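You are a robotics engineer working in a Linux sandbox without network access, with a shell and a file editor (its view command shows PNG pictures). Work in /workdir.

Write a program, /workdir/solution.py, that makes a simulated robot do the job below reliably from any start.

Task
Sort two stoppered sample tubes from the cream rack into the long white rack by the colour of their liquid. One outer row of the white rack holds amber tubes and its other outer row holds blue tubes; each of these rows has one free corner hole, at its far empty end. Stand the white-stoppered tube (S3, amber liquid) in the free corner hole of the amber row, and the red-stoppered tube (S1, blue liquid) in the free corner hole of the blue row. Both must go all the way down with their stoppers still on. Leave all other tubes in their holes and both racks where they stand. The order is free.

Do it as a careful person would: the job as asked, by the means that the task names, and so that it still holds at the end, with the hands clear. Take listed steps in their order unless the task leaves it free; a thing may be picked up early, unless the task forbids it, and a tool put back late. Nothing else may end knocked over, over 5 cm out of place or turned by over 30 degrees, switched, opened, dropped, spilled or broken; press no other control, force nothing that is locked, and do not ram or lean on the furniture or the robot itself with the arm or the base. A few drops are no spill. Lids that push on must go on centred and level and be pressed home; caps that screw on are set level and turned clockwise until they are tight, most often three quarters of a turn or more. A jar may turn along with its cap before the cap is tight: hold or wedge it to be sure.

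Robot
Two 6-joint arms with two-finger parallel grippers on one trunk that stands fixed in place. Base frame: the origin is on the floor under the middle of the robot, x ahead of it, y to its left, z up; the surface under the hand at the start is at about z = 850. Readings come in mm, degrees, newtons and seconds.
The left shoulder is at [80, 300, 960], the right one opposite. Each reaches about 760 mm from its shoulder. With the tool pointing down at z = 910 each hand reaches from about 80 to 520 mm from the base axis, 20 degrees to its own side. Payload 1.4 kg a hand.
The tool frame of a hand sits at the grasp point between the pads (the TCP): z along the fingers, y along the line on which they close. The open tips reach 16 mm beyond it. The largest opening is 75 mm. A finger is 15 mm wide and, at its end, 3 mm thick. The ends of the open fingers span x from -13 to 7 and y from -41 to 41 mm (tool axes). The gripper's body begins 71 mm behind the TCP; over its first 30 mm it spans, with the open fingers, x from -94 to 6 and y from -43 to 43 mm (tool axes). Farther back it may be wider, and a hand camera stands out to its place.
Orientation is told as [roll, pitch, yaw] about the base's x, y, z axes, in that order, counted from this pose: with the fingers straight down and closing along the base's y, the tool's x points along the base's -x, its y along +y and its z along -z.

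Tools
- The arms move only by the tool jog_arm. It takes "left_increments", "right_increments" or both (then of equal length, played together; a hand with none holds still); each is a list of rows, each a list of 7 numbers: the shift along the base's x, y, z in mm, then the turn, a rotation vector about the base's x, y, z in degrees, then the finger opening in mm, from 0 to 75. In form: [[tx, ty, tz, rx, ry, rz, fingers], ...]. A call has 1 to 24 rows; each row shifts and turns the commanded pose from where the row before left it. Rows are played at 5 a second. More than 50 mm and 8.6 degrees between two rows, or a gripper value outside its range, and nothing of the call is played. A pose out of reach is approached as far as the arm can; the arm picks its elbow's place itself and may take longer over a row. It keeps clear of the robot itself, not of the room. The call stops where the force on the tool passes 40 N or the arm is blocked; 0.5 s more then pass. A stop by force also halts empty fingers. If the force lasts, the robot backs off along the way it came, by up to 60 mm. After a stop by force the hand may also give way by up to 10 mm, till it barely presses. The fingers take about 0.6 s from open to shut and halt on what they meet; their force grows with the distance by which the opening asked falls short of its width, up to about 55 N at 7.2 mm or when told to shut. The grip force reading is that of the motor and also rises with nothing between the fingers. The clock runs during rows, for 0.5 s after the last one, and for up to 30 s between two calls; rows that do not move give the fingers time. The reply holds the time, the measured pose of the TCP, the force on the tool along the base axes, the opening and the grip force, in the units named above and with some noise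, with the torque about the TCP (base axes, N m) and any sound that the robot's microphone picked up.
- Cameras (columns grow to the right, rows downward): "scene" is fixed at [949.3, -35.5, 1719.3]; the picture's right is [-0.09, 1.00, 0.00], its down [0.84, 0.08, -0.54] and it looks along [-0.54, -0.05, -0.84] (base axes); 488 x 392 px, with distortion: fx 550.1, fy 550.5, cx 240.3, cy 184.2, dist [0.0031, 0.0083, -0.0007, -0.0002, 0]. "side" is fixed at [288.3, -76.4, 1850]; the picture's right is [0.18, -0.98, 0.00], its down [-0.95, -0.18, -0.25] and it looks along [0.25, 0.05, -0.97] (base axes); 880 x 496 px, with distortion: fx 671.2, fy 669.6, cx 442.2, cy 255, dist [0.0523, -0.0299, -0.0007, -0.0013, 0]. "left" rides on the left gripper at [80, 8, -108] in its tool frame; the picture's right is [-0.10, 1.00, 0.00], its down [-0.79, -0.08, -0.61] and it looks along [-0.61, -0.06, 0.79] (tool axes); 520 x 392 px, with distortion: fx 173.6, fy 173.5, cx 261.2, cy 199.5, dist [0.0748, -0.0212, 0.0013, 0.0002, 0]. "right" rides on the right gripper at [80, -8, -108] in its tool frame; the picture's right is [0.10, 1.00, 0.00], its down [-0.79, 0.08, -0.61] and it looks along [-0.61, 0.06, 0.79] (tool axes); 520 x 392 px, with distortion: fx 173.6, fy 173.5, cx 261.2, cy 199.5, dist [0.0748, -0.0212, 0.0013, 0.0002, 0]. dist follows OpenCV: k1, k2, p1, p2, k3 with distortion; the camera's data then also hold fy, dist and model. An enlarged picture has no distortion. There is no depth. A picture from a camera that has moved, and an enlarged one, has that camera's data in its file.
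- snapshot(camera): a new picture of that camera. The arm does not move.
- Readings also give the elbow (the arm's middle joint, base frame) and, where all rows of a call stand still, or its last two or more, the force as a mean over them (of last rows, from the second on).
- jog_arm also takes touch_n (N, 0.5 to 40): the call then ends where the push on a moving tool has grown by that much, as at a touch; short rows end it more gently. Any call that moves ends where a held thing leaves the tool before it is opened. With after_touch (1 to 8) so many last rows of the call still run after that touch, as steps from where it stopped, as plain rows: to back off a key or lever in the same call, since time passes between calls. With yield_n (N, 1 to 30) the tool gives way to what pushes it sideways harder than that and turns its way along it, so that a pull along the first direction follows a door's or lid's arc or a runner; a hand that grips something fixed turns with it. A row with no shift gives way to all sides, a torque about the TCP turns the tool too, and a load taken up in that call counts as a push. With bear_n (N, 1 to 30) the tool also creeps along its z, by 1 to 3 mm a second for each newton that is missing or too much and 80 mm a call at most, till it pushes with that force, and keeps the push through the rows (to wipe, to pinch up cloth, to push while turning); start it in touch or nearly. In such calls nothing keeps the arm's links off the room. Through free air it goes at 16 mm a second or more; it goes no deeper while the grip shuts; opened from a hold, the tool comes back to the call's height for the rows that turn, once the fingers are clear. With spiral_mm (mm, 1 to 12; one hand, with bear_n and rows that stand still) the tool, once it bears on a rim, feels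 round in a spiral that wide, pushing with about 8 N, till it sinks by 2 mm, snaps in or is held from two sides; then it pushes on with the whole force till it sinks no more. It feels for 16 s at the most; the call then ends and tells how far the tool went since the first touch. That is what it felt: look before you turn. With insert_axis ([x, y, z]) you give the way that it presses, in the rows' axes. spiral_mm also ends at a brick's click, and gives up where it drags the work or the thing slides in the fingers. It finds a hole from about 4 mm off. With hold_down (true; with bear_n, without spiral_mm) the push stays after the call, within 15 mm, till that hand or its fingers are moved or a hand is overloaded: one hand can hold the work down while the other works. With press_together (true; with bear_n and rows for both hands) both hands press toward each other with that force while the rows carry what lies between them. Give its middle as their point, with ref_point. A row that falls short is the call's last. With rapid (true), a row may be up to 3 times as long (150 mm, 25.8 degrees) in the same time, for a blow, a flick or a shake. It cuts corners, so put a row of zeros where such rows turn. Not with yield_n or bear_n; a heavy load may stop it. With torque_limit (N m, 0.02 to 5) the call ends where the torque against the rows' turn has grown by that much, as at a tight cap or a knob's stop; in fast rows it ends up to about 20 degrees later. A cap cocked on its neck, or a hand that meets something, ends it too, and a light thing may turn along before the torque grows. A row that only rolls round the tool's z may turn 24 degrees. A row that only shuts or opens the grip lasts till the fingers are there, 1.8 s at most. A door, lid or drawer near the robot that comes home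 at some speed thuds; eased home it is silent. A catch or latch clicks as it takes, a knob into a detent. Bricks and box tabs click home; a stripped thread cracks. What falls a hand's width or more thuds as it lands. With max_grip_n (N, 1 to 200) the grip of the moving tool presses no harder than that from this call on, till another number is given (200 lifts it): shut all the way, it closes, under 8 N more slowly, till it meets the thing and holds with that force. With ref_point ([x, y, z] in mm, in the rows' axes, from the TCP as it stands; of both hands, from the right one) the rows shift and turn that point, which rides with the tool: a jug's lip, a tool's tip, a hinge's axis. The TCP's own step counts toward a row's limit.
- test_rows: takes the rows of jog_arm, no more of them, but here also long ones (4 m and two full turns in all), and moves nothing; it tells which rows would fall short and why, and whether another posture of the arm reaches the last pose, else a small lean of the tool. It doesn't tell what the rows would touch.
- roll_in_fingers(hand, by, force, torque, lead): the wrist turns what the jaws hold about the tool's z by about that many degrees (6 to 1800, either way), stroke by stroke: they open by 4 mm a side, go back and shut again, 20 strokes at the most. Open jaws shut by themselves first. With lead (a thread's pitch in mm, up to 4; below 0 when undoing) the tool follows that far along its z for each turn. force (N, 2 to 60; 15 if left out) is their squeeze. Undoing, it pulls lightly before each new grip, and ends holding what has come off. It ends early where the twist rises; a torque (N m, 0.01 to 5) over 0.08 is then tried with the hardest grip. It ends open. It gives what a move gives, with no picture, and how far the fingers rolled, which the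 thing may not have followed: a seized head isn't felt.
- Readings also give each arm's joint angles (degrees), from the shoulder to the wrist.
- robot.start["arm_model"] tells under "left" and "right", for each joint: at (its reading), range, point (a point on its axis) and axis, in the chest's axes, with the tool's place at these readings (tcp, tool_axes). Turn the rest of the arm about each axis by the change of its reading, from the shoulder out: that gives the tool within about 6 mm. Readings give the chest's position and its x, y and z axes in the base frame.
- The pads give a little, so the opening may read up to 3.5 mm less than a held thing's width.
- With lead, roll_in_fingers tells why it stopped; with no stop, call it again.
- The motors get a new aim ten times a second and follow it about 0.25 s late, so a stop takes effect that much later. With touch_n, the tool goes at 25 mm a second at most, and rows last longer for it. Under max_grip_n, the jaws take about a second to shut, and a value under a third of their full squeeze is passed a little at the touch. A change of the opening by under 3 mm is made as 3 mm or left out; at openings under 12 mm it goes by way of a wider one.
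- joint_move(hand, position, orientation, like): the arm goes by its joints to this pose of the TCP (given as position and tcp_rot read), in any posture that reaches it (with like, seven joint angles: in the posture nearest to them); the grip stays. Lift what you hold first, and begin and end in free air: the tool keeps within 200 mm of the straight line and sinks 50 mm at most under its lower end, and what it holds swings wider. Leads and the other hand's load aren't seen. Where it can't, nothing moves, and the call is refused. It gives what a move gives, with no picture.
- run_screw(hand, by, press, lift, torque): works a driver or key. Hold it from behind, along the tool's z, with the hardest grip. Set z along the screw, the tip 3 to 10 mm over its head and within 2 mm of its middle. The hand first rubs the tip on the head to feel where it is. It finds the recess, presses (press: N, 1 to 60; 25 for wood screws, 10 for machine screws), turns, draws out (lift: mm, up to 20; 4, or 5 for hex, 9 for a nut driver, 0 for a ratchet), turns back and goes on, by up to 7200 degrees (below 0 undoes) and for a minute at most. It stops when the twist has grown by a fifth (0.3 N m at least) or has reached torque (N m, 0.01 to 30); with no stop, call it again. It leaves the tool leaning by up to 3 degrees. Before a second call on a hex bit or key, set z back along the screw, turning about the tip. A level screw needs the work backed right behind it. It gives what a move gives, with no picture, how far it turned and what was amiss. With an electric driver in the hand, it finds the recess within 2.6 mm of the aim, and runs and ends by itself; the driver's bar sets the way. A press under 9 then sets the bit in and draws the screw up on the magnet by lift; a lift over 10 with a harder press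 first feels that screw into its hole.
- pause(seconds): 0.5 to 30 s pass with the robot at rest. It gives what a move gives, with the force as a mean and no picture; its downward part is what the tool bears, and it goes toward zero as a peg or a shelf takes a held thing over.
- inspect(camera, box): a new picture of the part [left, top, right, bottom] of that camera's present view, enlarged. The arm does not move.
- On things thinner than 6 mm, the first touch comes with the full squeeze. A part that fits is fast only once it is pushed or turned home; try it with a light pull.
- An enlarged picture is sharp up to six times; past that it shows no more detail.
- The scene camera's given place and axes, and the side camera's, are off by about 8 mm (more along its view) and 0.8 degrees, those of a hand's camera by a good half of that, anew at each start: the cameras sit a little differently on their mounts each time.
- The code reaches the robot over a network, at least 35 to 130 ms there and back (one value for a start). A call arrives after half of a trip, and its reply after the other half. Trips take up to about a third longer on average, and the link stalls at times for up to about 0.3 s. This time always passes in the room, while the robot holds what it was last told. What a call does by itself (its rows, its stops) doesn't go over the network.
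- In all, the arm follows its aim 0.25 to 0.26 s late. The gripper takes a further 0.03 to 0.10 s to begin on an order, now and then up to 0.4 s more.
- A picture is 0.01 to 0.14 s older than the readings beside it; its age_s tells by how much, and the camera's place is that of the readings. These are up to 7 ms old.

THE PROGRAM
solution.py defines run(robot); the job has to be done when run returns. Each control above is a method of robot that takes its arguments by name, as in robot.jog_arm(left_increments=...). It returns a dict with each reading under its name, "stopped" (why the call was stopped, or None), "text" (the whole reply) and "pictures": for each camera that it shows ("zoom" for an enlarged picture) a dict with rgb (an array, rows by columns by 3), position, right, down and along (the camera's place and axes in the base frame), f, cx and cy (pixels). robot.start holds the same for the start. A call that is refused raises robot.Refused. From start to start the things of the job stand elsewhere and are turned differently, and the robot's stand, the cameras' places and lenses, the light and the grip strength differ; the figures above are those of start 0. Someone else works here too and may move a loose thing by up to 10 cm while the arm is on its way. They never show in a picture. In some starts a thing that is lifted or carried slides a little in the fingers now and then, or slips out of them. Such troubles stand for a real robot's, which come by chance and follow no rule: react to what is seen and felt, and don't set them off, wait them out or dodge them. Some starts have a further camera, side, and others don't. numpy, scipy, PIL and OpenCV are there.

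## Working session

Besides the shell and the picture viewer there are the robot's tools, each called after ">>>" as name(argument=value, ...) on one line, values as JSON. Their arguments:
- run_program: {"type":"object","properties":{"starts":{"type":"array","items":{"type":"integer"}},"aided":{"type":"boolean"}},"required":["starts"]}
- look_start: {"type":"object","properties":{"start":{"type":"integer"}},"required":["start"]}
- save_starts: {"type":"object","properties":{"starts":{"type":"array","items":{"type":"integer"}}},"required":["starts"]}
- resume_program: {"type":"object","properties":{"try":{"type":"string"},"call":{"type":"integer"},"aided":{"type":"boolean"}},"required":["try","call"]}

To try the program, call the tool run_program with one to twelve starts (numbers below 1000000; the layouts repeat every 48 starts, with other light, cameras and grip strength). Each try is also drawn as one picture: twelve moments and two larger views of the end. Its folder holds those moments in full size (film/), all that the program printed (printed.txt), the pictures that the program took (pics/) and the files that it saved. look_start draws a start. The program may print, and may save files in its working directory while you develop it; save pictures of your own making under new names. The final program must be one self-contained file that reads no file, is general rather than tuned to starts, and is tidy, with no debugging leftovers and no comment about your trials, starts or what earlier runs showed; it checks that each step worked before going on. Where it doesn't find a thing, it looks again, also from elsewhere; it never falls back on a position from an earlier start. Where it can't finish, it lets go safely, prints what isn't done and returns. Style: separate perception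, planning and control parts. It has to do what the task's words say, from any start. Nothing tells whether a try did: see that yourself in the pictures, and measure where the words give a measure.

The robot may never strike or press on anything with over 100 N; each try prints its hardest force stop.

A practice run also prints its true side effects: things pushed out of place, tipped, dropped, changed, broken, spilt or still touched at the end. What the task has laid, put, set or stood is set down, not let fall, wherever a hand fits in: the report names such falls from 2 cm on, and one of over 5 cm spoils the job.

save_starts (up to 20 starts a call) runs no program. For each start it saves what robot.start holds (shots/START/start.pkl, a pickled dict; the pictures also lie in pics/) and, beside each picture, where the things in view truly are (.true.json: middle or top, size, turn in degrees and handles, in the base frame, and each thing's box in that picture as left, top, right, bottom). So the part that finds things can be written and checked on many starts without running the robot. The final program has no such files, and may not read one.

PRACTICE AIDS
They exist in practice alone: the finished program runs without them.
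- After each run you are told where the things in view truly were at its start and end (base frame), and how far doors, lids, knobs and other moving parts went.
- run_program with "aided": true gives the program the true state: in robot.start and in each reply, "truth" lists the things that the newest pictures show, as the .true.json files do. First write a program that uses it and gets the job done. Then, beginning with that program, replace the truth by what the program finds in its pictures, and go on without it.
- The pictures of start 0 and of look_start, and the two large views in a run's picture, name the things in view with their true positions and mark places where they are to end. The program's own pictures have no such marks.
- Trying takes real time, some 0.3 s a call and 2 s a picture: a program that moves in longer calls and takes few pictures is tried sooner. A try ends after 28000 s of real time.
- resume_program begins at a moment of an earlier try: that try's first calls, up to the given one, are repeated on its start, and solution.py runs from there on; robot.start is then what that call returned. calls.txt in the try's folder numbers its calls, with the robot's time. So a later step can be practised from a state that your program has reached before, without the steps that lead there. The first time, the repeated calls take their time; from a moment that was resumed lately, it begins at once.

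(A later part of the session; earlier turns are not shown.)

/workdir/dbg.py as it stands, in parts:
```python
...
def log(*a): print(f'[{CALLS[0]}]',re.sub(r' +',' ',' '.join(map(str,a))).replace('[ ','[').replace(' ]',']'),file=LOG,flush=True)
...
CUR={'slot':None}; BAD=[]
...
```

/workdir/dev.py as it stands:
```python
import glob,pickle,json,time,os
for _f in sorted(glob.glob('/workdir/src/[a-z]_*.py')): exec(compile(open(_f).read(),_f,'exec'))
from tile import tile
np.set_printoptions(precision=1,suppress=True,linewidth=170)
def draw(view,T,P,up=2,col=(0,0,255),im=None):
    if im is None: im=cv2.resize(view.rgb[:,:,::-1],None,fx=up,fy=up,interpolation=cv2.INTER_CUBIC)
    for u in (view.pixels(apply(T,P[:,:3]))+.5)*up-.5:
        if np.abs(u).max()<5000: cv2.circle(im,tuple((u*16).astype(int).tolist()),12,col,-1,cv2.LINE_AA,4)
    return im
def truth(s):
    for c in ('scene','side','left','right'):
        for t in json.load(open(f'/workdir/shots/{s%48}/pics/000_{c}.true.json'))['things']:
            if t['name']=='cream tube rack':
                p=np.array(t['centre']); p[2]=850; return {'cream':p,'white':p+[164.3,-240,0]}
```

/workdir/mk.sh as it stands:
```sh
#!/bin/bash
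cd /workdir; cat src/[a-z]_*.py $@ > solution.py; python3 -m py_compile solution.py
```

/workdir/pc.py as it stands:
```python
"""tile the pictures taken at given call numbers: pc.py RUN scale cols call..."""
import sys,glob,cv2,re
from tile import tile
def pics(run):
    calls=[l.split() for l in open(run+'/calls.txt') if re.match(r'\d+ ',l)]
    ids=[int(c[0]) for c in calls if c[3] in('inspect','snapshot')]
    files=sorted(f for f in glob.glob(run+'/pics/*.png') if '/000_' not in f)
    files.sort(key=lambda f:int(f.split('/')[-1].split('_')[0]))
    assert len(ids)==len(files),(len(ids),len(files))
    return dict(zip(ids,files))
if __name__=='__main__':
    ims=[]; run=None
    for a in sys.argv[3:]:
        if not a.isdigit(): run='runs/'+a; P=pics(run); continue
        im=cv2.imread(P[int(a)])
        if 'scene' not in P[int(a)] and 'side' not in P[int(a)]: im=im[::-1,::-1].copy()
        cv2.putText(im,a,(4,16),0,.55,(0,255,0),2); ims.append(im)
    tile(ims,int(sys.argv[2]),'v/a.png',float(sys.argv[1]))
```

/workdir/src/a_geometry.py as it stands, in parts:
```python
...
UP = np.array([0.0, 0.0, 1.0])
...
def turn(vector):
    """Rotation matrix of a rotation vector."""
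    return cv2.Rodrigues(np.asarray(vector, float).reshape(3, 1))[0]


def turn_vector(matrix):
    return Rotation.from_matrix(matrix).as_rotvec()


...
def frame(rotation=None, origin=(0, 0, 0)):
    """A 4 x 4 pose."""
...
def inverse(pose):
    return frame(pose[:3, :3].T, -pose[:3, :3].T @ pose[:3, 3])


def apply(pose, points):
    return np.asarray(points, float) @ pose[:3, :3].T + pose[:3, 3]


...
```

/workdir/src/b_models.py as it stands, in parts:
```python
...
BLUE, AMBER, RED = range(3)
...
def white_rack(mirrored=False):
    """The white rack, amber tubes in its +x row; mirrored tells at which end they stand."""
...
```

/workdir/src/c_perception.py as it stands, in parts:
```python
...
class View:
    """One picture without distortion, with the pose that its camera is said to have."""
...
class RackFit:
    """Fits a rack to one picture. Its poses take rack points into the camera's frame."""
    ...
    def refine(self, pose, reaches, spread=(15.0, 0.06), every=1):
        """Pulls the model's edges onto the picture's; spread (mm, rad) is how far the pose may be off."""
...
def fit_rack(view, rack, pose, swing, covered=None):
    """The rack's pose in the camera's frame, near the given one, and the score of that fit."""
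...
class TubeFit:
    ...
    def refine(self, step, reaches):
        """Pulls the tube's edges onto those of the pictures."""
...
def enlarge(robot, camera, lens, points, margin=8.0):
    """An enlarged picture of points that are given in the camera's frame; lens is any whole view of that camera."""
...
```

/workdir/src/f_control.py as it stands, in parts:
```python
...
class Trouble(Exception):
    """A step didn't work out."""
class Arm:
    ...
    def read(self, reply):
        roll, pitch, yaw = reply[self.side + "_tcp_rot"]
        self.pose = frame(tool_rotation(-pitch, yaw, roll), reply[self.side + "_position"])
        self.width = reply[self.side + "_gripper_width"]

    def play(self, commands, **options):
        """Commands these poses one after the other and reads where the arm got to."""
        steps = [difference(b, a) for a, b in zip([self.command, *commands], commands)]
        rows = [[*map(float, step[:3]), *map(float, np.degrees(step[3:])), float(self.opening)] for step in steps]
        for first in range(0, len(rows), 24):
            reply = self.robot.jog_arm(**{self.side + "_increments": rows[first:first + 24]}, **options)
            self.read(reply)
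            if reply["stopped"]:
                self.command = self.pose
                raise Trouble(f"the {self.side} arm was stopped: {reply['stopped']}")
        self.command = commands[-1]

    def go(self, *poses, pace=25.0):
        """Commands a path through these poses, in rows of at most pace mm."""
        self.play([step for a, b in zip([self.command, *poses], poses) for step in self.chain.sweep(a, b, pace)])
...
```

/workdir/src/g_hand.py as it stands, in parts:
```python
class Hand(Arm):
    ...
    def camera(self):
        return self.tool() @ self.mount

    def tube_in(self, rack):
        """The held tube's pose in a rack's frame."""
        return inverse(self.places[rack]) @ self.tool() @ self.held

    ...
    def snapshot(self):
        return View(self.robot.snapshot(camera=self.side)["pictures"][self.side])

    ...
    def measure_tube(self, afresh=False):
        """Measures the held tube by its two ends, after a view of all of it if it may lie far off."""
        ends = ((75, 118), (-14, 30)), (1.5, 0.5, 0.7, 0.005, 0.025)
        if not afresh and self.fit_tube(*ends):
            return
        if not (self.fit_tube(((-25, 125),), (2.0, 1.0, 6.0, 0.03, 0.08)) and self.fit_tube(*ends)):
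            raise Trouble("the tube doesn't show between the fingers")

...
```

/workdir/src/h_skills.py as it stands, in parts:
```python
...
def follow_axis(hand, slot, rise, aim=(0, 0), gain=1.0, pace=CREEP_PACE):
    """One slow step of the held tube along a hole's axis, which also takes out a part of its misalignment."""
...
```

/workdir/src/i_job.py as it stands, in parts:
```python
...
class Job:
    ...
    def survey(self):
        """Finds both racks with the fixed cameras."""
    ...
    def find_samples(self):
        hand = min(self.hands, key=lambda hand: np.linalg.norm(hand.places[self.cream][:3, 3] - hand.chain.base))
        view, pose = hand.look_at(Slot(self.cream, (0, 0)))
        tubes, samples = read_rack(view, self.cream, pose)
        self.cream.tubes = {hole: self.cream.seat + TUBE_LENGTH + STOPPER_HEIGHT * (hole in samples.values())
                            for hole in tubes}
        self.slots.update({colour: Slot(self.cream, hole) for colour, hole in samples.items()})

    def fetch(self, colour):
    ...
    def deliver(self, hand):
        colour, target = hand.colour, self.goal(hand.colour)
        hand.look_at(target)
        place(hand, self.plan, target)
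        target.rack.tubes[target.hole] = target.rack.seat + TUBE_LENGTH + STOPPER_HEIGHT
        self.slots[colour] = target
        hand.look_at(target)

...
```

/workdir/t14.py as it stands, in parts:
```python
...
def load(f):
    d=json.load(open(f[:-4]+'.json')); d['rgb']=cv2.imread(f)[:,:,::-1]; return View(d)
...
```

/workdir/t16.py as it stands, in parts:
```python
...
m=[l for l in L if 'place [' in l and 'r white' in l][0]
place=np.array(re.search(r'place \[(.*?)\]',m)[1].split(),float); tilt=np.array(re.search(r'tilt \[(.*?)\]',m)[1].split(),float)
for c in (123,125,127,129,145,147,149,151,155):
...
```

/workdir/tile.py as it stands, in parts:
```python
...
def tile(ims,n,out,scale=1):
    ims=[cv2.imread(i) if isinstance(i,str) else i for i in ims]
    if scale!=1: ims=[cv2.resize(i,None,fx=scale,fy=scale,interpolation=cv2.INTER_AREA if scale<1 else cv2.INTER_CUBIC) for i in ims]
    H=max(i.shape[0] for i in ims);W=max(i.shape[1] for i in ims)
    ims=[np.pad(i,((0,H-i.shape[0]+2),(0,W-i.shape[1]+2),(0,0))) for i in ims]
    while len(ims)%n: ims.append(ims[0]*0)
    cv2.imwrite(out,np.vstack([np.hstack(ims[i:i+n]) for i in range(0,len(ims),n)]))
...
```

```bash
cd /workdir && cat > lg.py <<'E'
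import sys,re,numpy as np
def vec(k,l): return np.array(re.search(k+r' \[(.*?)\]',l)[1].split(),float)
def lowers(run):
    out=[];cur=None
    for l in open(f'runs/{run}/log.txt'):
        if '>> lower' in l: cur=[]; out.append(cur)
        elif '<< lower' in l or 'SLOW' in l or 'TROUBLE' in l:
            if cur is not None: cur.append(l.split(None,1)[1].strip()[:30])
            cur=None
        elif cur is not None and ' lean ' in l: cur.append((int(l[1:l.index(']')]),l.split()[1],vec('tip',l),vec('lean',l),vec('lead',l)))
    return out
if __name__=='__main__':
  for run in sys.argv[2:]:
    for L in lowers(run):
        R=[r for r in L if not isinstance(r,str) and r[2][2]<float(sys.argv[1])]
        if not R: continue
        print(run,R[0][1],R[0][0],[r for r in L if isinstance(r,str)])
        for n,f in (('z',lambda r:r[2][2]),('x',lambda r:r[2][0]),('y',lambda r:r[2][1]),('lx',lambda r:r[3][0]),('dx',lambda r:r[4][0]),('dy',lambda r:r[4][1]),('dz',lambda r:r[4][2])):
            print('  ',n,' '.join(f'{f(r):.0f}' if n[-1]=='z' else f'{f(r):.1f}' for r in R))
E
python3 lg.py 3 021_start{4,13,0,9,12} | cut -c1-200
```

```text
021_start4 r 78 ['<< lower True']
   z 1 0 -4 -8 -15 -19 -23 -26 -29 -32 -35 -40 -47 -50 -52
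   x 0.6 -0.3 -0.1 -0.4 -0.5 -1.2 -0.1 0.0 -0.2 -0.2 0.0 -0.8 -0.3 -0.5 -0.1
   y -0.3 -0.2 0.2 0.2 -0.2 0.1 0.6 0.6 0.5 0.4 0.5 0.5 0.5 0.6 0.7
   lx -0.0 0.2 -0.0 0.2 0.2 0.4 0.1 -0.1 -0.1 -0.1 -0.1 0.2 0.0 0.0 -0.0
   dx 0.7 0.3 0.2 0.3 0.4 -0.0 0.1 -0.4 -0.8 -0.8 -0.6 -0.8 -0.7 -1.3 -1.4
   dy -1.0 -1.3 -1.1 -0.6 -0.4 -0.8 -0.2 -0.3 0.3 0.7 0.5 0.6 0.6 0.5 0.8
   dz -4 -6 -5 -7 -7 -7 -7 -7 -7 -6 -7 -8 -7 -7 -7
021_start4 r 172 ['<< lower True']
   z 2 0 -2 -4 -9 -15 -20 -24 -27 -30 -33 -38 -45 -51 -53
   x 0.5 -0.1 0.2 -0.2 -0.2 -0.2 -0.1 -0.1 -0.1 -0.2 0.1 0.0 -0.2 0.2 0.2
   y 0.1 -0.1 -0.1 -0.3 -0.4 -0.3 -0.4 -0.4 -0.5 -0.6 -0.4 -0.2 -0.2 -0.3 -0.3
   lx -0.2 0.0 0.0 0.2 0.4 0.1 -0.0 -0.1 -0.1 -0.2 -0.2 -0.1 0.1 -0.1 -0.1
   dx -1.7 -1.9 -1.5 -1.4 -1.4 -1.4 -1.6 -1.5 -1.8 -2.2 -2.0 -2.1 -2.0 -2.5 -2.4
   dy 2.6 2.7 2.5 2.4 2.3 2.2 1.8 1.7 1.3 1.0 1.1 1.1 0.9 0.5 0.7
   dz -6 -7 -8 -8 -9 -10 -9 -9 -8 -9 -8 -9 -9 -8 -8
021_start13 l 82 ['<< lower True']
   z 2 1 -2 -3 -7 -13 -18 -22 -24
   x 0.4 0.3 -0.3 -0.3 0.3 0.3 0.1 -0.2 0.0
   y 1.0 0.3 0.7 0.7 0.2 0.1 -0.0 0.2 -0.0
   lx 0.1 0.1 0.0 -0.1 -0.3 -0.0 -0.0 0.1 0.1
   dx 0.1 -0.3 0.4 0.7 0.3 0.4 0.2 0.7 0.2
   dy -1.0 -1.6 -1.7 -1.8 -2.4 -2.0 -1.9 -1.8 -2.3
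   dz 48 49 49 47 45 45 46 46 46
021_start13 r 171 ['<< lower True']
   z 2 0 -2 -2 -3 -11 -16 -21 -23 -27 -29 -32 -34 -40 -46 -50 -50
   x -0.0 -0.5 0.5 1.0 0.8 -0.1 0.2 0.6 0.2 0.5 -0.3 -0.3 0.2 0.1 0.4 -0.1 0.0
   y -1.0 -1.1 -0.6 -0.0 -0.1 -0.4 -0.2 -0.1 -0.1 0.0 -0.2 -0.1 0.1 0.0 -0.0 -0.0 0.1
   lx 0.2 0.3 -0.3 -0.4 -0.4 -0.1 -0.0 -0.1 -0.2 -0.0 -0.0 -0.1 -0.3 0.0 0.1 -0.1 -0.1
   dx -0.0 0.5 0.1 -0.3 -0.4 -0.0 -0.2 -0.5 -0.5 -1.1 -0.4 0.2 0.1 0.1 -0.2 0.0 0.1
   dy 1.4 1.7 2.0 2.3 2.4 2.6 2.3 2.8 2.8 3.6 3.2 2.9 3.2 2.8 2.6 2.8 2.5
   dz -3 -4 -3 -5 -7 -5 -7 -6 -7 -6 -6 -7 -8 -8 -8 -7 -8
021_start0 r 79 ['<< lower True']
   z 0 -2 -6 -11 -15 -22 -24 -28 -28 -29 -32 -34 -45 -48 -52 -54
   x 0.1 0.1 0.1 -0.1 -0.1 -0.3 -0.3 -0.5 -0.5 -0.5 -0.1 -2.0 -0.8 0.9 0.6 0.0
   y 0.3 0.5 0.7 0.8 0.8 0.7 0.7 0.7 0.6 0.6 0.6 0.4 -0.1 0.8 0.5 -0.0
   lx -0.0 -0.1 -0.1 -0.1 -0.2 0.1 0.0 0.3 0.3 0.2 -0.1 -1.2 0.6 0.2 0.2 0.3
   dx 0.4 0.5 0.5 0.6 0.4 0.7 0.6 0.4 0.5 0.9 0.8 0.8 1.7 0.6 0.2 -0.2
   dy 4.1 3.7 3.2 2.7 3.1 2.1 2.8 2.7 2.6 1.9 1.9 1.7 2.0 1.5 1.3 1.7
   dz -9 -10 -9 -10 -12 -10 -11 -10 -10 -12 -12 -13 -8 -10 -10 -10
021_start9 l 86 ['SLOW 56.56421780586243']
   z -2 -2 -4 -8 -13 -19 -24 -26 -31
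   x -0.5 -0.1 0.2 0.3 0.0 -0.1 -0.2 -0.2 -0.2
   y -0.6 -0.9 -0.8 -0.7 -0.3 -0.0 0.1 0.1 0.1
   lx -0.0 -0.1 -0.4 -0.3 -0.0 -0.1 0.1 0.1 0.3
   dx 2.0 2.5 1.9 2.1 2.1 1.7 1.6 2.0 1.8
   dy -0.4 0.4 -0.2 0.4 1.3 0.7 1.1 1.5 1.2
   dz -1 -4 -4 -7 -7 -7 -6 -7 -5
021_start12 l 80 ['SLOW 32.88839507102966']
   z 2 0 -2 -3 -7 -12 -17 -19 -22 -26 -26 -26
   x 0.1 0.1 0.9 2.0 2.4 2.4 2.3 2.4 2.4 2.4 2.4 2.4
   y -0.0 1.0 0.7 0.3 0.2 0.3 0.4 0.3 0.4 0.4 0.4 0.4
   lx -0.1 -0.1 -0.2 -0.4 -0.8 -0.7 -0.6 -0.5 -0.2 -0.3 -0.3 -0.2
   dx 0.9 1.3 0.8 -0.5 -1.0 -2.2 -3.1 -3.5 -4.7 -5.5 -6.6 -7.4
   dy 0.6 0.5 0.5 0.6 0.2 0.4 0.1 0.4 0.2 0.1 -0.3 -0.5
   dz -8 -8 -9 -10 -12 -14 -14 -16 -17 -17 -17 -17
```

```bash
cd /workdir && python3 lg.py 3 021_start17 | grep -v "  d[xy] " | cut -c1-160 | head -40; for s in 29 30; do grep -m1 TROUBLE -B4 runs/021_start$s/log.txt | cut -c1-170; grep search runs/021_start$s/log.txt | cut -c1-110; done
```

```text
021_start17 r 84 ['<< lower False']
   z 2 -2 -2 -6 -6 -6 -6
   x -0.3 -0.7 -0.3 0.2 2.3 5.9 -0.0
   y 0.8 0.7 0.8 1.1 1.5 3.1 -0.4
   lx -0.2 -0.2 -0.2 -0.1 -0.6 -1.8 0.3
   dz -7 -6 -8 -8 -13 -19 -3
021_start17 r 112 ['<< lower False']
   z 3 0 -2 -3 -4 -6 -9 -5
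   x -1.8 -0.1 0.4 0.8 1.2 1.5 1.4 -1.9
   y -1.2 -0.4 -0.8 -0.3 -0.1 0.2 0.2 -1.0
   lx 1.1 0.1 -0.3 -0.4 -0.8 -1.0 -1.1 -0.0
   dz 10 9 9 7 5 1 -2 8
021_start17 r 152 ['<< lower False']
   z 2 1 -2 -4 -6 -6 -6
   x 1.5 1.6 1.3 1.7 3.8 6.1 1.3
   y -0.0 -0.0 -0.7 -0.5 0.3 1.3 -0.4
   lx -0.2 -0.1 -0.1 -0.2 -0.8 -1.4 0.4
   dz -7 -9 -9 -10 -14 -20 -6
021_start17 r 194 ['<< lower False']
   z 2 -1 -1 -1 -6 -10 -13 -16 -10
   x -0.6 -0.7 0.1 1.0 0.2 0.4 0.4 0.2 -0.0
   y 0.2 0.2 0.6 1.0 0.7 0.8 0.8 0.6 0.3
   lx 0.0 0.0 -0.2 -0.4 -0.4 -0.5 -0.6 -0.7 -0.4
   dz 6 6 3 0 2 -1 -2 -6 1
021_start17 r 263 ['<< lower True']
   z 3 -0 -3 -6 -14 -18 -23 -27 -30 -33 -35 -41 -48 -55 -60 -63 -65
   x 0.8 0.6 0.7 1.6 0.8 0.5 0.4 0.1 0.3 0.5 0.1 -0.2 -0.2 0.6 0.9 -0.2 0.1
   y 0.0 -0.2 -0.3 0.2 -0.5 -0.6 -0.7 -0.7 -0.7 -0.6 -0.7 -0.8 -0.5 -0.3 -0.2 -0.5 -0.3
   lx -0.1 -0.1 -0.2 -0.6 -0.1 -0.2 -0.0 0.1 0.1 -0.0 -0.0 0.1 0.4 0.3 -0.1 -0.2 -0.1
   dz -11 -11 -11 -14 -12 -13 -13 -12 -11 -12 -12 -12 -11 -11 -12 -12 -12
021_start17 r 357 ['<< lower False']
   z 1 -7 -10 -20 -23 -25 -25 -27 -27 -27 -29 -32 -32 -32 -34 -37 -33
   x 0.8 -0.4 0.6 0.4 -0.2 0.8 1.2 0.6 0.5 0.2 -0.4 -0.6 -0.5 -0.6 -0.5 -0.4 -0.5
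   y 0.7 0.8 1.0 1.0 0.5 1.0 1.2 0.9 0.8 0.8 0.7 0.4 0.5 0.5 0.4 0.2 0.2
   lx 0.6 0.7 0.4 0.1 -0.1 -0.3 -0.4 -0.3 -0.3 -0.2 -0.1 0.0 0.0 0.0 0.0 -0.7 -0.2
   dz -2 5 2 6 7 5 5 6 6 3 2 2 -1 -4 -5 -7 3
[43] l [0.8] tip [-0.8 -0.7 -13.3] lean [0.1 0.] lead [2.9 0.6 7.9] w 11.4 spare 274
[45] l [0.82] tip [0.3 -0.9 -1.1] lean [0. -0.] lead [2. 0.5 7.] w 11.4 spare 268
[47] l [0.84] tip [1.1 -1.1 8.5] lean [0.1 -0.1] lead [0.7 0.9 8.2] w 11.4 spare 262
[47] << draw_out None
[50] TROUBLE the left camera doesn't see the white rack where it should be [0.36, 0.19]
[10] search side cream [0.83] (array([547.1, 187.9, 854.6]), array([-0. , -0.3, 0.2]))
[12] search side white [0.63, 0.63, 0.59, 0.63] (array([710.5, -55.5, 857.4]), array([-0.5, -3.9, -179.6]))
[54] search side cream [0.86] (array([545.1, 189.2, 854.6]), array([-0. , -0.3, 1.3]))
[58] search side white [0.59, 0.1, 0.03] (array([710.3, -51. , 848.6]), array([0.1, 0.3, 0.4]))
[62] search scene white [0.24, 0.25, 0.12] (array([699.5, -174.1, 867.4]), array([-0.1, -1.1, 1.7]))
[66] search side cream [0.86] (array([545.1, 189.2, 854.5]), array([-0. , -0.3, 1.3]))
[70] search side white [0.59, 0.14, 0.12] (array([710.3, -51.1, 848.6]), array([0. , 0.3, 0.4]))
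[74] search scene white [0.24, 0.25, 0.12] (array([699.6, -173.8, 866.9]), array([-0.2, -0.8, 1.8]))
[43] l [0.86] tip [-0.2 -0.1 -10.1] lean [0.1 0.1] lead [1. 1.1 6.7] w 11.1 spare 309
[45] l [0.86] tip [0.7 -0.1 1.6] lean [0. 0.1] lead [1.4 1. 6.1] w 11.1 spare 300
[47] l [0.9] tip [-0.4 -1. 13.] lean [0.3 0.1] lead [0.9 1.1 5.7] w 11.1 spare 291
[47] << draw_out None
[50] TROUBLE the left camera doesn't see the white rack where it should be [0.55, 0.58]
[10] search side cream [0.85] (array([466.4, 332.7, 855.1]), array([-0.5, -0.1, 179.8]))
[12] search side white [0.66, 0.66, 0.68, 0.68] (array([628.5, 91.6, 860.7]), array([-0. , 0.7, -0.1]))
[54] search side cream [0.86] (array([464.6, 332.4, 855.6]), array([-0. , -0.4, 1.]))
[56] search side white [0.68] (array([628.5, 91.7, 860.6]), array([0. , 0.7, -0.1]))
[63] search side cream [0.86] (array([464.6, 332.4, 855.6]), array([-0. , -0.4, 1.]))
[65] search side white [0.68] (array([628.5, 91.6, 860.8]), array([-0. , 0.7, -0.1]))
```

```bash
cd /workdir && sed -n '/>> place/,/<< place/p' runs/021_start13/log.txt | head -14 | cut -c1-150; grep -n "TEXT\|STOPPED" runs/021_start*/log.txt | cut -c1-220 | head; sed -n '/>> place/,$p' runs/021_start12/log.txt | head -22 | cut -c1-130
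```

```text
[52] >> place
[53]  tube 0.77 0.92 moved tip [1.7 -0.2 0.4] top [1.3 0. 0.4]
[55]  tube 0.81 1.0 moved tip [0.7 0.7 -0.1] top [-0.3 0.2 -0.1]
[55] >> align
[57] l white [0.89] tip [-77.8 15.4 7.9] lean [12.1 -2.1] lead [0.7 -0. 54.6] w 11.3 spare 108 
[60] l white [0.92] tip [-1.3 -3.2 36.3] lean [-0.6 0.7] lead [3.2 1.5 48.] w 11.3 spare 106 
[60] << align None
[60] >> lower
[62] l [0.94] tip [1.3 -0.1 31.6] lean [-0.7 0.5] lead [1.9 0.3 46.7] w 11.3 spare 108
[64] l [0.94] tip [1.1 0.2 28.2] lean [-0.4 0.3] lead [1.6 0.2 44.7] w 11.3 spare 110
[66]  tube 0.84 0.99 moved tip [-1.5 -0.2 -0.3] top [-0.8 -0.1 -0.3]
[68] l [0.96] tip [-0.8 0.6 21.2] lean [0.2 0.2] lead [1.9 -0.2 45.2] w 11.3 spare 114
[70] l [0.95] tip [0.3 -0.1 15.7] lean [0.2 0.2] lead [1.5 0.8 44.6] w 11.3 spare 118
[72] l [0.92] tip [0.3 -0.1 8.6] lean [0.2 0.2] lead [1.3 0.2 46.5] w 11.3 spare 121
runs/021_start13/log.txt:1:[1] TEXT left hand out of reach, approached as far as the arm can: row 2 (row 2: joint 4 at its end (1 is at the shoulder); short by 6.0 mm and 0.0 degrees)
[52] >> place
[53]  tube 0.78 0.68 moved tip [3.3 -0.2 0.3] top [0.5 -0.2 0.2]
[55]  tube 0.82 0.69 moved tip [-1.6 0.1 -0.1] top [-0. -0. -0.1]
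[55] >> align
[57] l white [0.87] tip [-76.3 14. 54.4] lean [12.7 -1.9] lead [0.3 -2.2 4.8] w 11.8 spare 56 
[60] l white [0.84] tip [-3.1 -4.1 31.3] lean [-0.1 0.1] lead [3.4 0.6 -7.8] w 11.8 spare 78 
[60] << align None
[60] >> lower
[62] l [0.82] tip [0.3 -2. 24.7] lean [-0.1 0.1] lead [2. 1.1 -7.] w 11.8 spare 80
[64]  tube 0.86 1.0 moved tip [0.1 0. 0.1] top [0.4 0. 0.1]
[66] l [0.81] tip [0.2 -1.4 17.5] lean [0. 0.] lead [2.4 1.7 -6.1] w 11.8 spare 84
[68] l [0.81] tip [0.1 0.5 11.7] lean [0.1 -0.] lead [2.1 0.8 -6.] w 11.8 spare 87
[70] l [0.8] tip [0.6 0.4 8.] lean [0. 0.] lead [1.5 0.9 -5.9] w 11.8 spare 89
[72]  tube 0.83 0.87 moved tip [0.6 -0.1 0.] top [0.1 -0. 0.]
[74] l [0.78] tip [0.9 0.4 5.3] lean [-0.3 0.1] lead [1.2 0.5 -6.3] w 11.8 spare 90
[76] l [0.77] tip [0.8 -0.4 5.] lean [-0.2 0.2] lead [1. 0.7 -6.6] w 11.8 spare 90
[78] l [0.77] tip [0.1 -0.1 3.4] lean [-0. 0.2] lead [1.3 0.6 -5.5] w 11.8 spare 90
[80] l [0.77] tip [0.1 -0. 1.9] lean [-0.1 0.2] lead [0.9 0.6 -7.5] w 11.8 spare 91
[82] l [0.77] tip [0.1 1. 0.5] lean [-0.1 -0.1] lead [1.3 0.5 -8.4] w 11.8 spare 92
[84] l [0.78] tip [0.9 0.7 -1.6] lean [-0.2 0.] lead [0.8 0.5 -9.3] w 11.8 spare 94
[86] l [0.78] tip [2. 0.3 -3.4] lean [-0.4 0.1] lead [-0.5 0.6 -10.4] w 11.8 spare 95
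[88] l [0.76] tip [2.4 0.2 -7.] lean [-0.8 0.3] lead [-1. 0.2 -12.4] w 11.8 spare 97
```

```bash
cd /workdir && sed -n '/>> place/,/<< place/p' runs/021_start13/log.txt | sed -n 26,31p | cut -c1-150; cat > t18.py <<'E'
import re,copy
from t14 import *
def pose_at(run,call,rack,side):
    P=pics('runs/'+run); L=open(f'runs/{run}/log.txt').read().splitlines()
    m=[l for l in L if 'place [' in l and f'{side} {rack.name}' in l and int(l[1:l.index(']')])<=call][-1]
    place=np.array(re.search(r'place \[(.*?)\]',m)[1].split(),float); tilt=np.array(re.search(r'tilt \[(.*?)\]',m)[1].split(),float)
    v=load(P[call]); cam=frame(turn(np.radians(tilt))@v.pose[:3,:3],v.pose[:3,3])
    pose,sc=fit_rack(v,rack,inverse(cam)@frame(None,place),0.14)
    return v,pose,sc
if __name__=='__main__':
  white=white_rack(); ims=[]
  for run,call,side in (('021_start12',80,'l'),('021_start26',76,'l'),('021_start7',82,'l'),('021_start9',84,'l'),('021_start4',78,'r')):
    v,pose,sc=pose_at(run,call,white,side); g=np.r_[white.goals[BLUE],103]; print(run,round(sc,2),'eye',inverse(pose)[:3,3]-g,'f',v.f)
    for name,sel in (('rims',lambda F:F.is_rim),('toprims',lambda F:F.is_rim&(F.edges[:,2]>100)),('outline',lambda F:~F.is_rim),('near',lambda F:F.edges[:,1]>40),('far',lambda F:F.edges[:,1]<60)):
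        F=RackFit(v,white,pose); k=sel(F); F.edges,F.is_rim=F.edges[k],F.is_rim[k]
        p=F.refine(pose,(1.5,1,.8,.6,.6,.6,.6,.6)); print('   ',name,k.sum(),apply(inverse(p)@pose,g)-g,np.degrees(turn_vector((inverse(p)@pose)[:3,:3])))
    if len(ims)<1: F=RackFit(v,white,pose); ims.append(draw(v,pose,F.edges,up=2)[::-1,::-1])
  tile(ims,1,'v/a.png')
E
python3 t18.py
```

```text
[96] l [0.84] tip [-0.2 0.2 -21.8] lean [0.1 0.] lead [0.7 -1.8 45.6] w 11.3 spare 141
[98] l [0.84] tip [0. -0. -23.5] lean [0.1 0.] lead [0.2 -2.3 45.8] w 11.3 spare 142
[98] << lower True
[100] << place None
[143] >> place
[144]  tube 0.81 0.62 moved tip [0.9 0.2 0.3] top [-0.6 0.4 0.3]
021_start12 0.77 eye [-139.9   33.2   48.5] f 291.5
    rims 764 [-0.1 -0.1  0. ] [ 0.1 -0.1  0.1]
    toprims 484 [-0.3 -0.   0.1] [0.1 0.1 0.2]
    outline 572 [-0.5  0.4  0.2] [-0.1  0.6  0.1]
    near 522 [-0.2  0.1  0.1] [-0.1 -0.  -0. ]
    far 934 [ 0.2 -0.1 -0.1] [-0. -0. -0.]
021_start26 0.96 eye [-145.4   14.3   43.4] f 304.9
    rims 786 [ 0. -0.  0.] [0. 0. 0.]
    toprims 463 [-0.3  0.1  0.1] [ 0.  -0.   0.1]
    outline 430 [ 0.9  0.1 -0.5] [-0.2  0.4 -0.4]
    near 530 [ 0.   0.1 -0. ] [-0.   0.  -0.1]
    far 811 [-0. -0.  0.] [ 0. -0.  0.]
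021_start7 0.9 eye [-147.    18.5   49.4] f 295.1
    rims 782 [ 0. -0. -0.] [ 0. -0.  0.]
    toprims 480 [-0.3  0.   0.1] [0.  0.  0.1]
    outline 534 [ 0.4  0.2 -0.3] [-0.1  0.4 -0.1]
    near 540 [ 0.1  0.1 -0.1] [-0.1  0.  -0.2]
    far 899 [-0.2 -0.   0.1] [ 0.  -0.   0.1]
021_start9 0.83 eye [-74.  127.5  46.8] f 455.8
    rims 597 [ 0.1 -0.3 -0.2] [-0.  -0.2 -0. ]
    toprims 472 [-0.1 -0.1 -0.1] [-0.  -0.1  0. ]
    outline 627 [-0.3  0.6  0.6] [0.2 0.2 0.2]
    near 367 [-0.1 -0.1  0.1] [ 0.2 -0.1  0.1]
    far 966 [ 0.1  0.  -0.1] [-0.  0. -0.]
021_start4 0.77 eye [ -76.1 -225.1   43.9] f 300.3
    rims 310 [ 0.4  0.2 -0.1] [ 0.  -0.1  0. ]
    toprims 310 [ 0.4  0.2 -0.1] [ 0.  -0.1  0. ]
    outline 141 [-3.3 -0.1  2.2] [ 0.   1.1 -0. ]
    near 93 [0.3 0.4 0.3] [-0.2  0.5 -0.2]
    far 391 [-0.  0.  0.] [ 0. -0.  0.]
```

View /workdir/v/a.png

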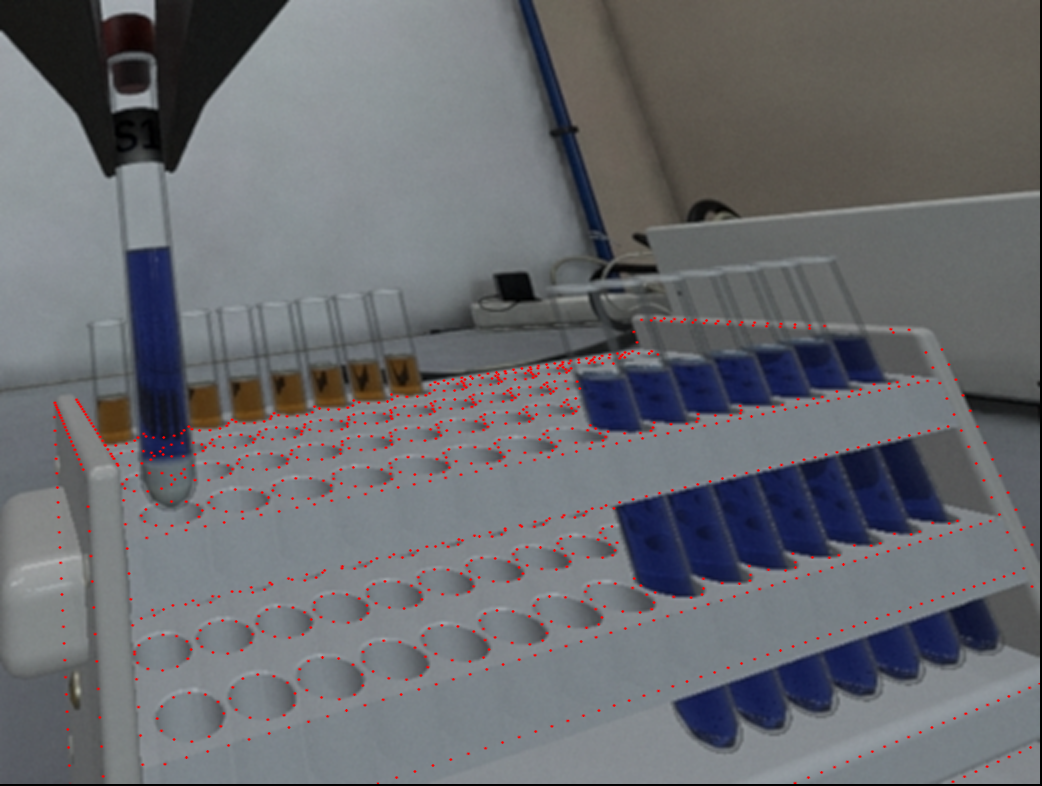

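```bash
cd /workdir && cat > exp10.py <<'E'

# ---- experiment: stop over the hole, look from everywhere
OUT=[]
def shot(robot,cam,box=None):
    r=robot.inspect(camera=cam,box=box) if box else robot.snapshot(camera=cam)
    return r['pictures']['zoom' if box else cam], r.get('truth')
def fixed_zoom(robot,cam,pts):
    whole=View(robot.start['pictures'][cam]); got={}
    class R:
        def inspect(s,**k): got['r']=robot.inspect(**k); return got['r']
    enlarge(R(),cam,whole,apply(inverse(whole.pose),pts),4.0); return got['r']['pictures']['zoom'],got['r'].get('truth')
def record(hand,slot,tag):
    robot=hand.robot; rec=dict(tag=tag,side=hand.side,colour=hand.colour,mount=hand.mount,hole=slot.hole)
    for name,part in (('top',(75,118)),('low',(-14,30)),('all',(-25,125))):
        got={}
        class R:
            def inspect(s,**k): got['r']=robot.inspect(**k); return got['r']
        enlarge(R(),hand.side,hand.lens,apply(inverse(hand.mount)@hand.held,np.outer(part,UP)),4.0); rec[name]=got['r']['pictures']['zoom']
    rec.update(held=hand.held,tube=hand.tube_in(slot.rack),rack_in_cam=inverse(hand.camera())@hand.places[slot.rack])
    W=FIX['white']
    for cam in ('scene','side'):
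        rec[cam],tr=fixed_zoom(robot,cam,apply(W,[(*slot.hole,90),(*slot.hole,235)])); rec[cam+'_truth']=tr
        if tag==0: rec[cam+'_rack']=fixed_zoom(robot,cam,apply(W,slot.rack.corners))[0]
    rec['W']=W; OUT.append(rec); pickle.dump(OUT,open('out.pkl','wb'))
FIX={}
def lower(hand,plan,slot,aim):
    CUR['slot']=slot
    for tag,h in enumerate((20,11,5)):
        hand.measure_tube()
        for _ in range(12):
            z=hand.tube_in(slot.rack)[2,3]-slot.rack.top
            if z<h+1.5: break
            follow_axis(hand,slot,-min(5,(z-h)*.6+.5))
        record(hand,slot,tag)
    raise SystemExit
def work(self):
    self.survey(); FIX['white']=self.hands[0].places[self.white]; self.find_samples()
    colour=AMBER if self.hands[0].places[self.cream][1,3] in () or int(round(self.robot.start['truth_cy'])) in AMBER_AT else BLUE
    self.fetch(colour); self.deliver(self.plan.hand)
Job.work=work
AMBER_AT=(63,423,90)
_run2=run
def run(robot):
    tr=robot.start['truth']; tr=tr['things'] if isinstance(tr,dict) else tr
    robot.start['truth_cy']=[t for t in tr if t['name']=='cream tube rack'][0]['centre'][1]
    try: _run2(robot)
    except SystemExit: pass
E
python3 - <<'E'
s=open('/workdir/src/f_control.py').read()
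s=s.replace("""                raise Trouble(f"the {self.side} arm was stopped: {reply['stopped']}")
""","""                raise Trouble(f"the {self.side} arm was stopped: {reply['stopped']}")
            if "out of reach" in reply["text"]:     # the rest of the rows wasn't played
                self.command = self.pose
                return
""")
open('/workdir/src/f_control.py','w').write(s)
E
./mk.sh dbg.py exp10.py; python3 - <<'E'
import pickle
st=pickle.load(open('/workdir/shots/13/start.pkl','rb')); print(st['left_position'],st['left_tcp_rot'],st['left_joint angles'],st['right_position'],st['right_joint angles'])
import numpy as np
a=np.array([[*pickle.load(open(f'/workdir/shots/{s}/start.pkl','rb'))[h+'_position'],pickle.load(open(f'/workdir/shots/{s}/start.pkl','rb'))[h+'_joint angles'][4]] for s in range(40) for h in ('left','right')]); a[:,1]=abs(a[:,1]); print(a.min(0),a.max(0)); print(np.unique(np.round(a[:,2],-1),return_counts=True))
E
```

```text
[499.4, 300.7, 891.1] [-0.4, -0.7, 0.6] [-0.3, 52.1, 0.0, 49.4, 77.8, 89.6, 0.3] [397.3, -300.1, 884.7] [-0.2, 26.8, 0.0, 93.3, 59.9, 89.6, -0.3]
[186.7 297.  869.9  53.4] [499.4 624.9 891.3  77.8]
(array([870., 880., 890.]), array([ 1, 48, 31]))
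```

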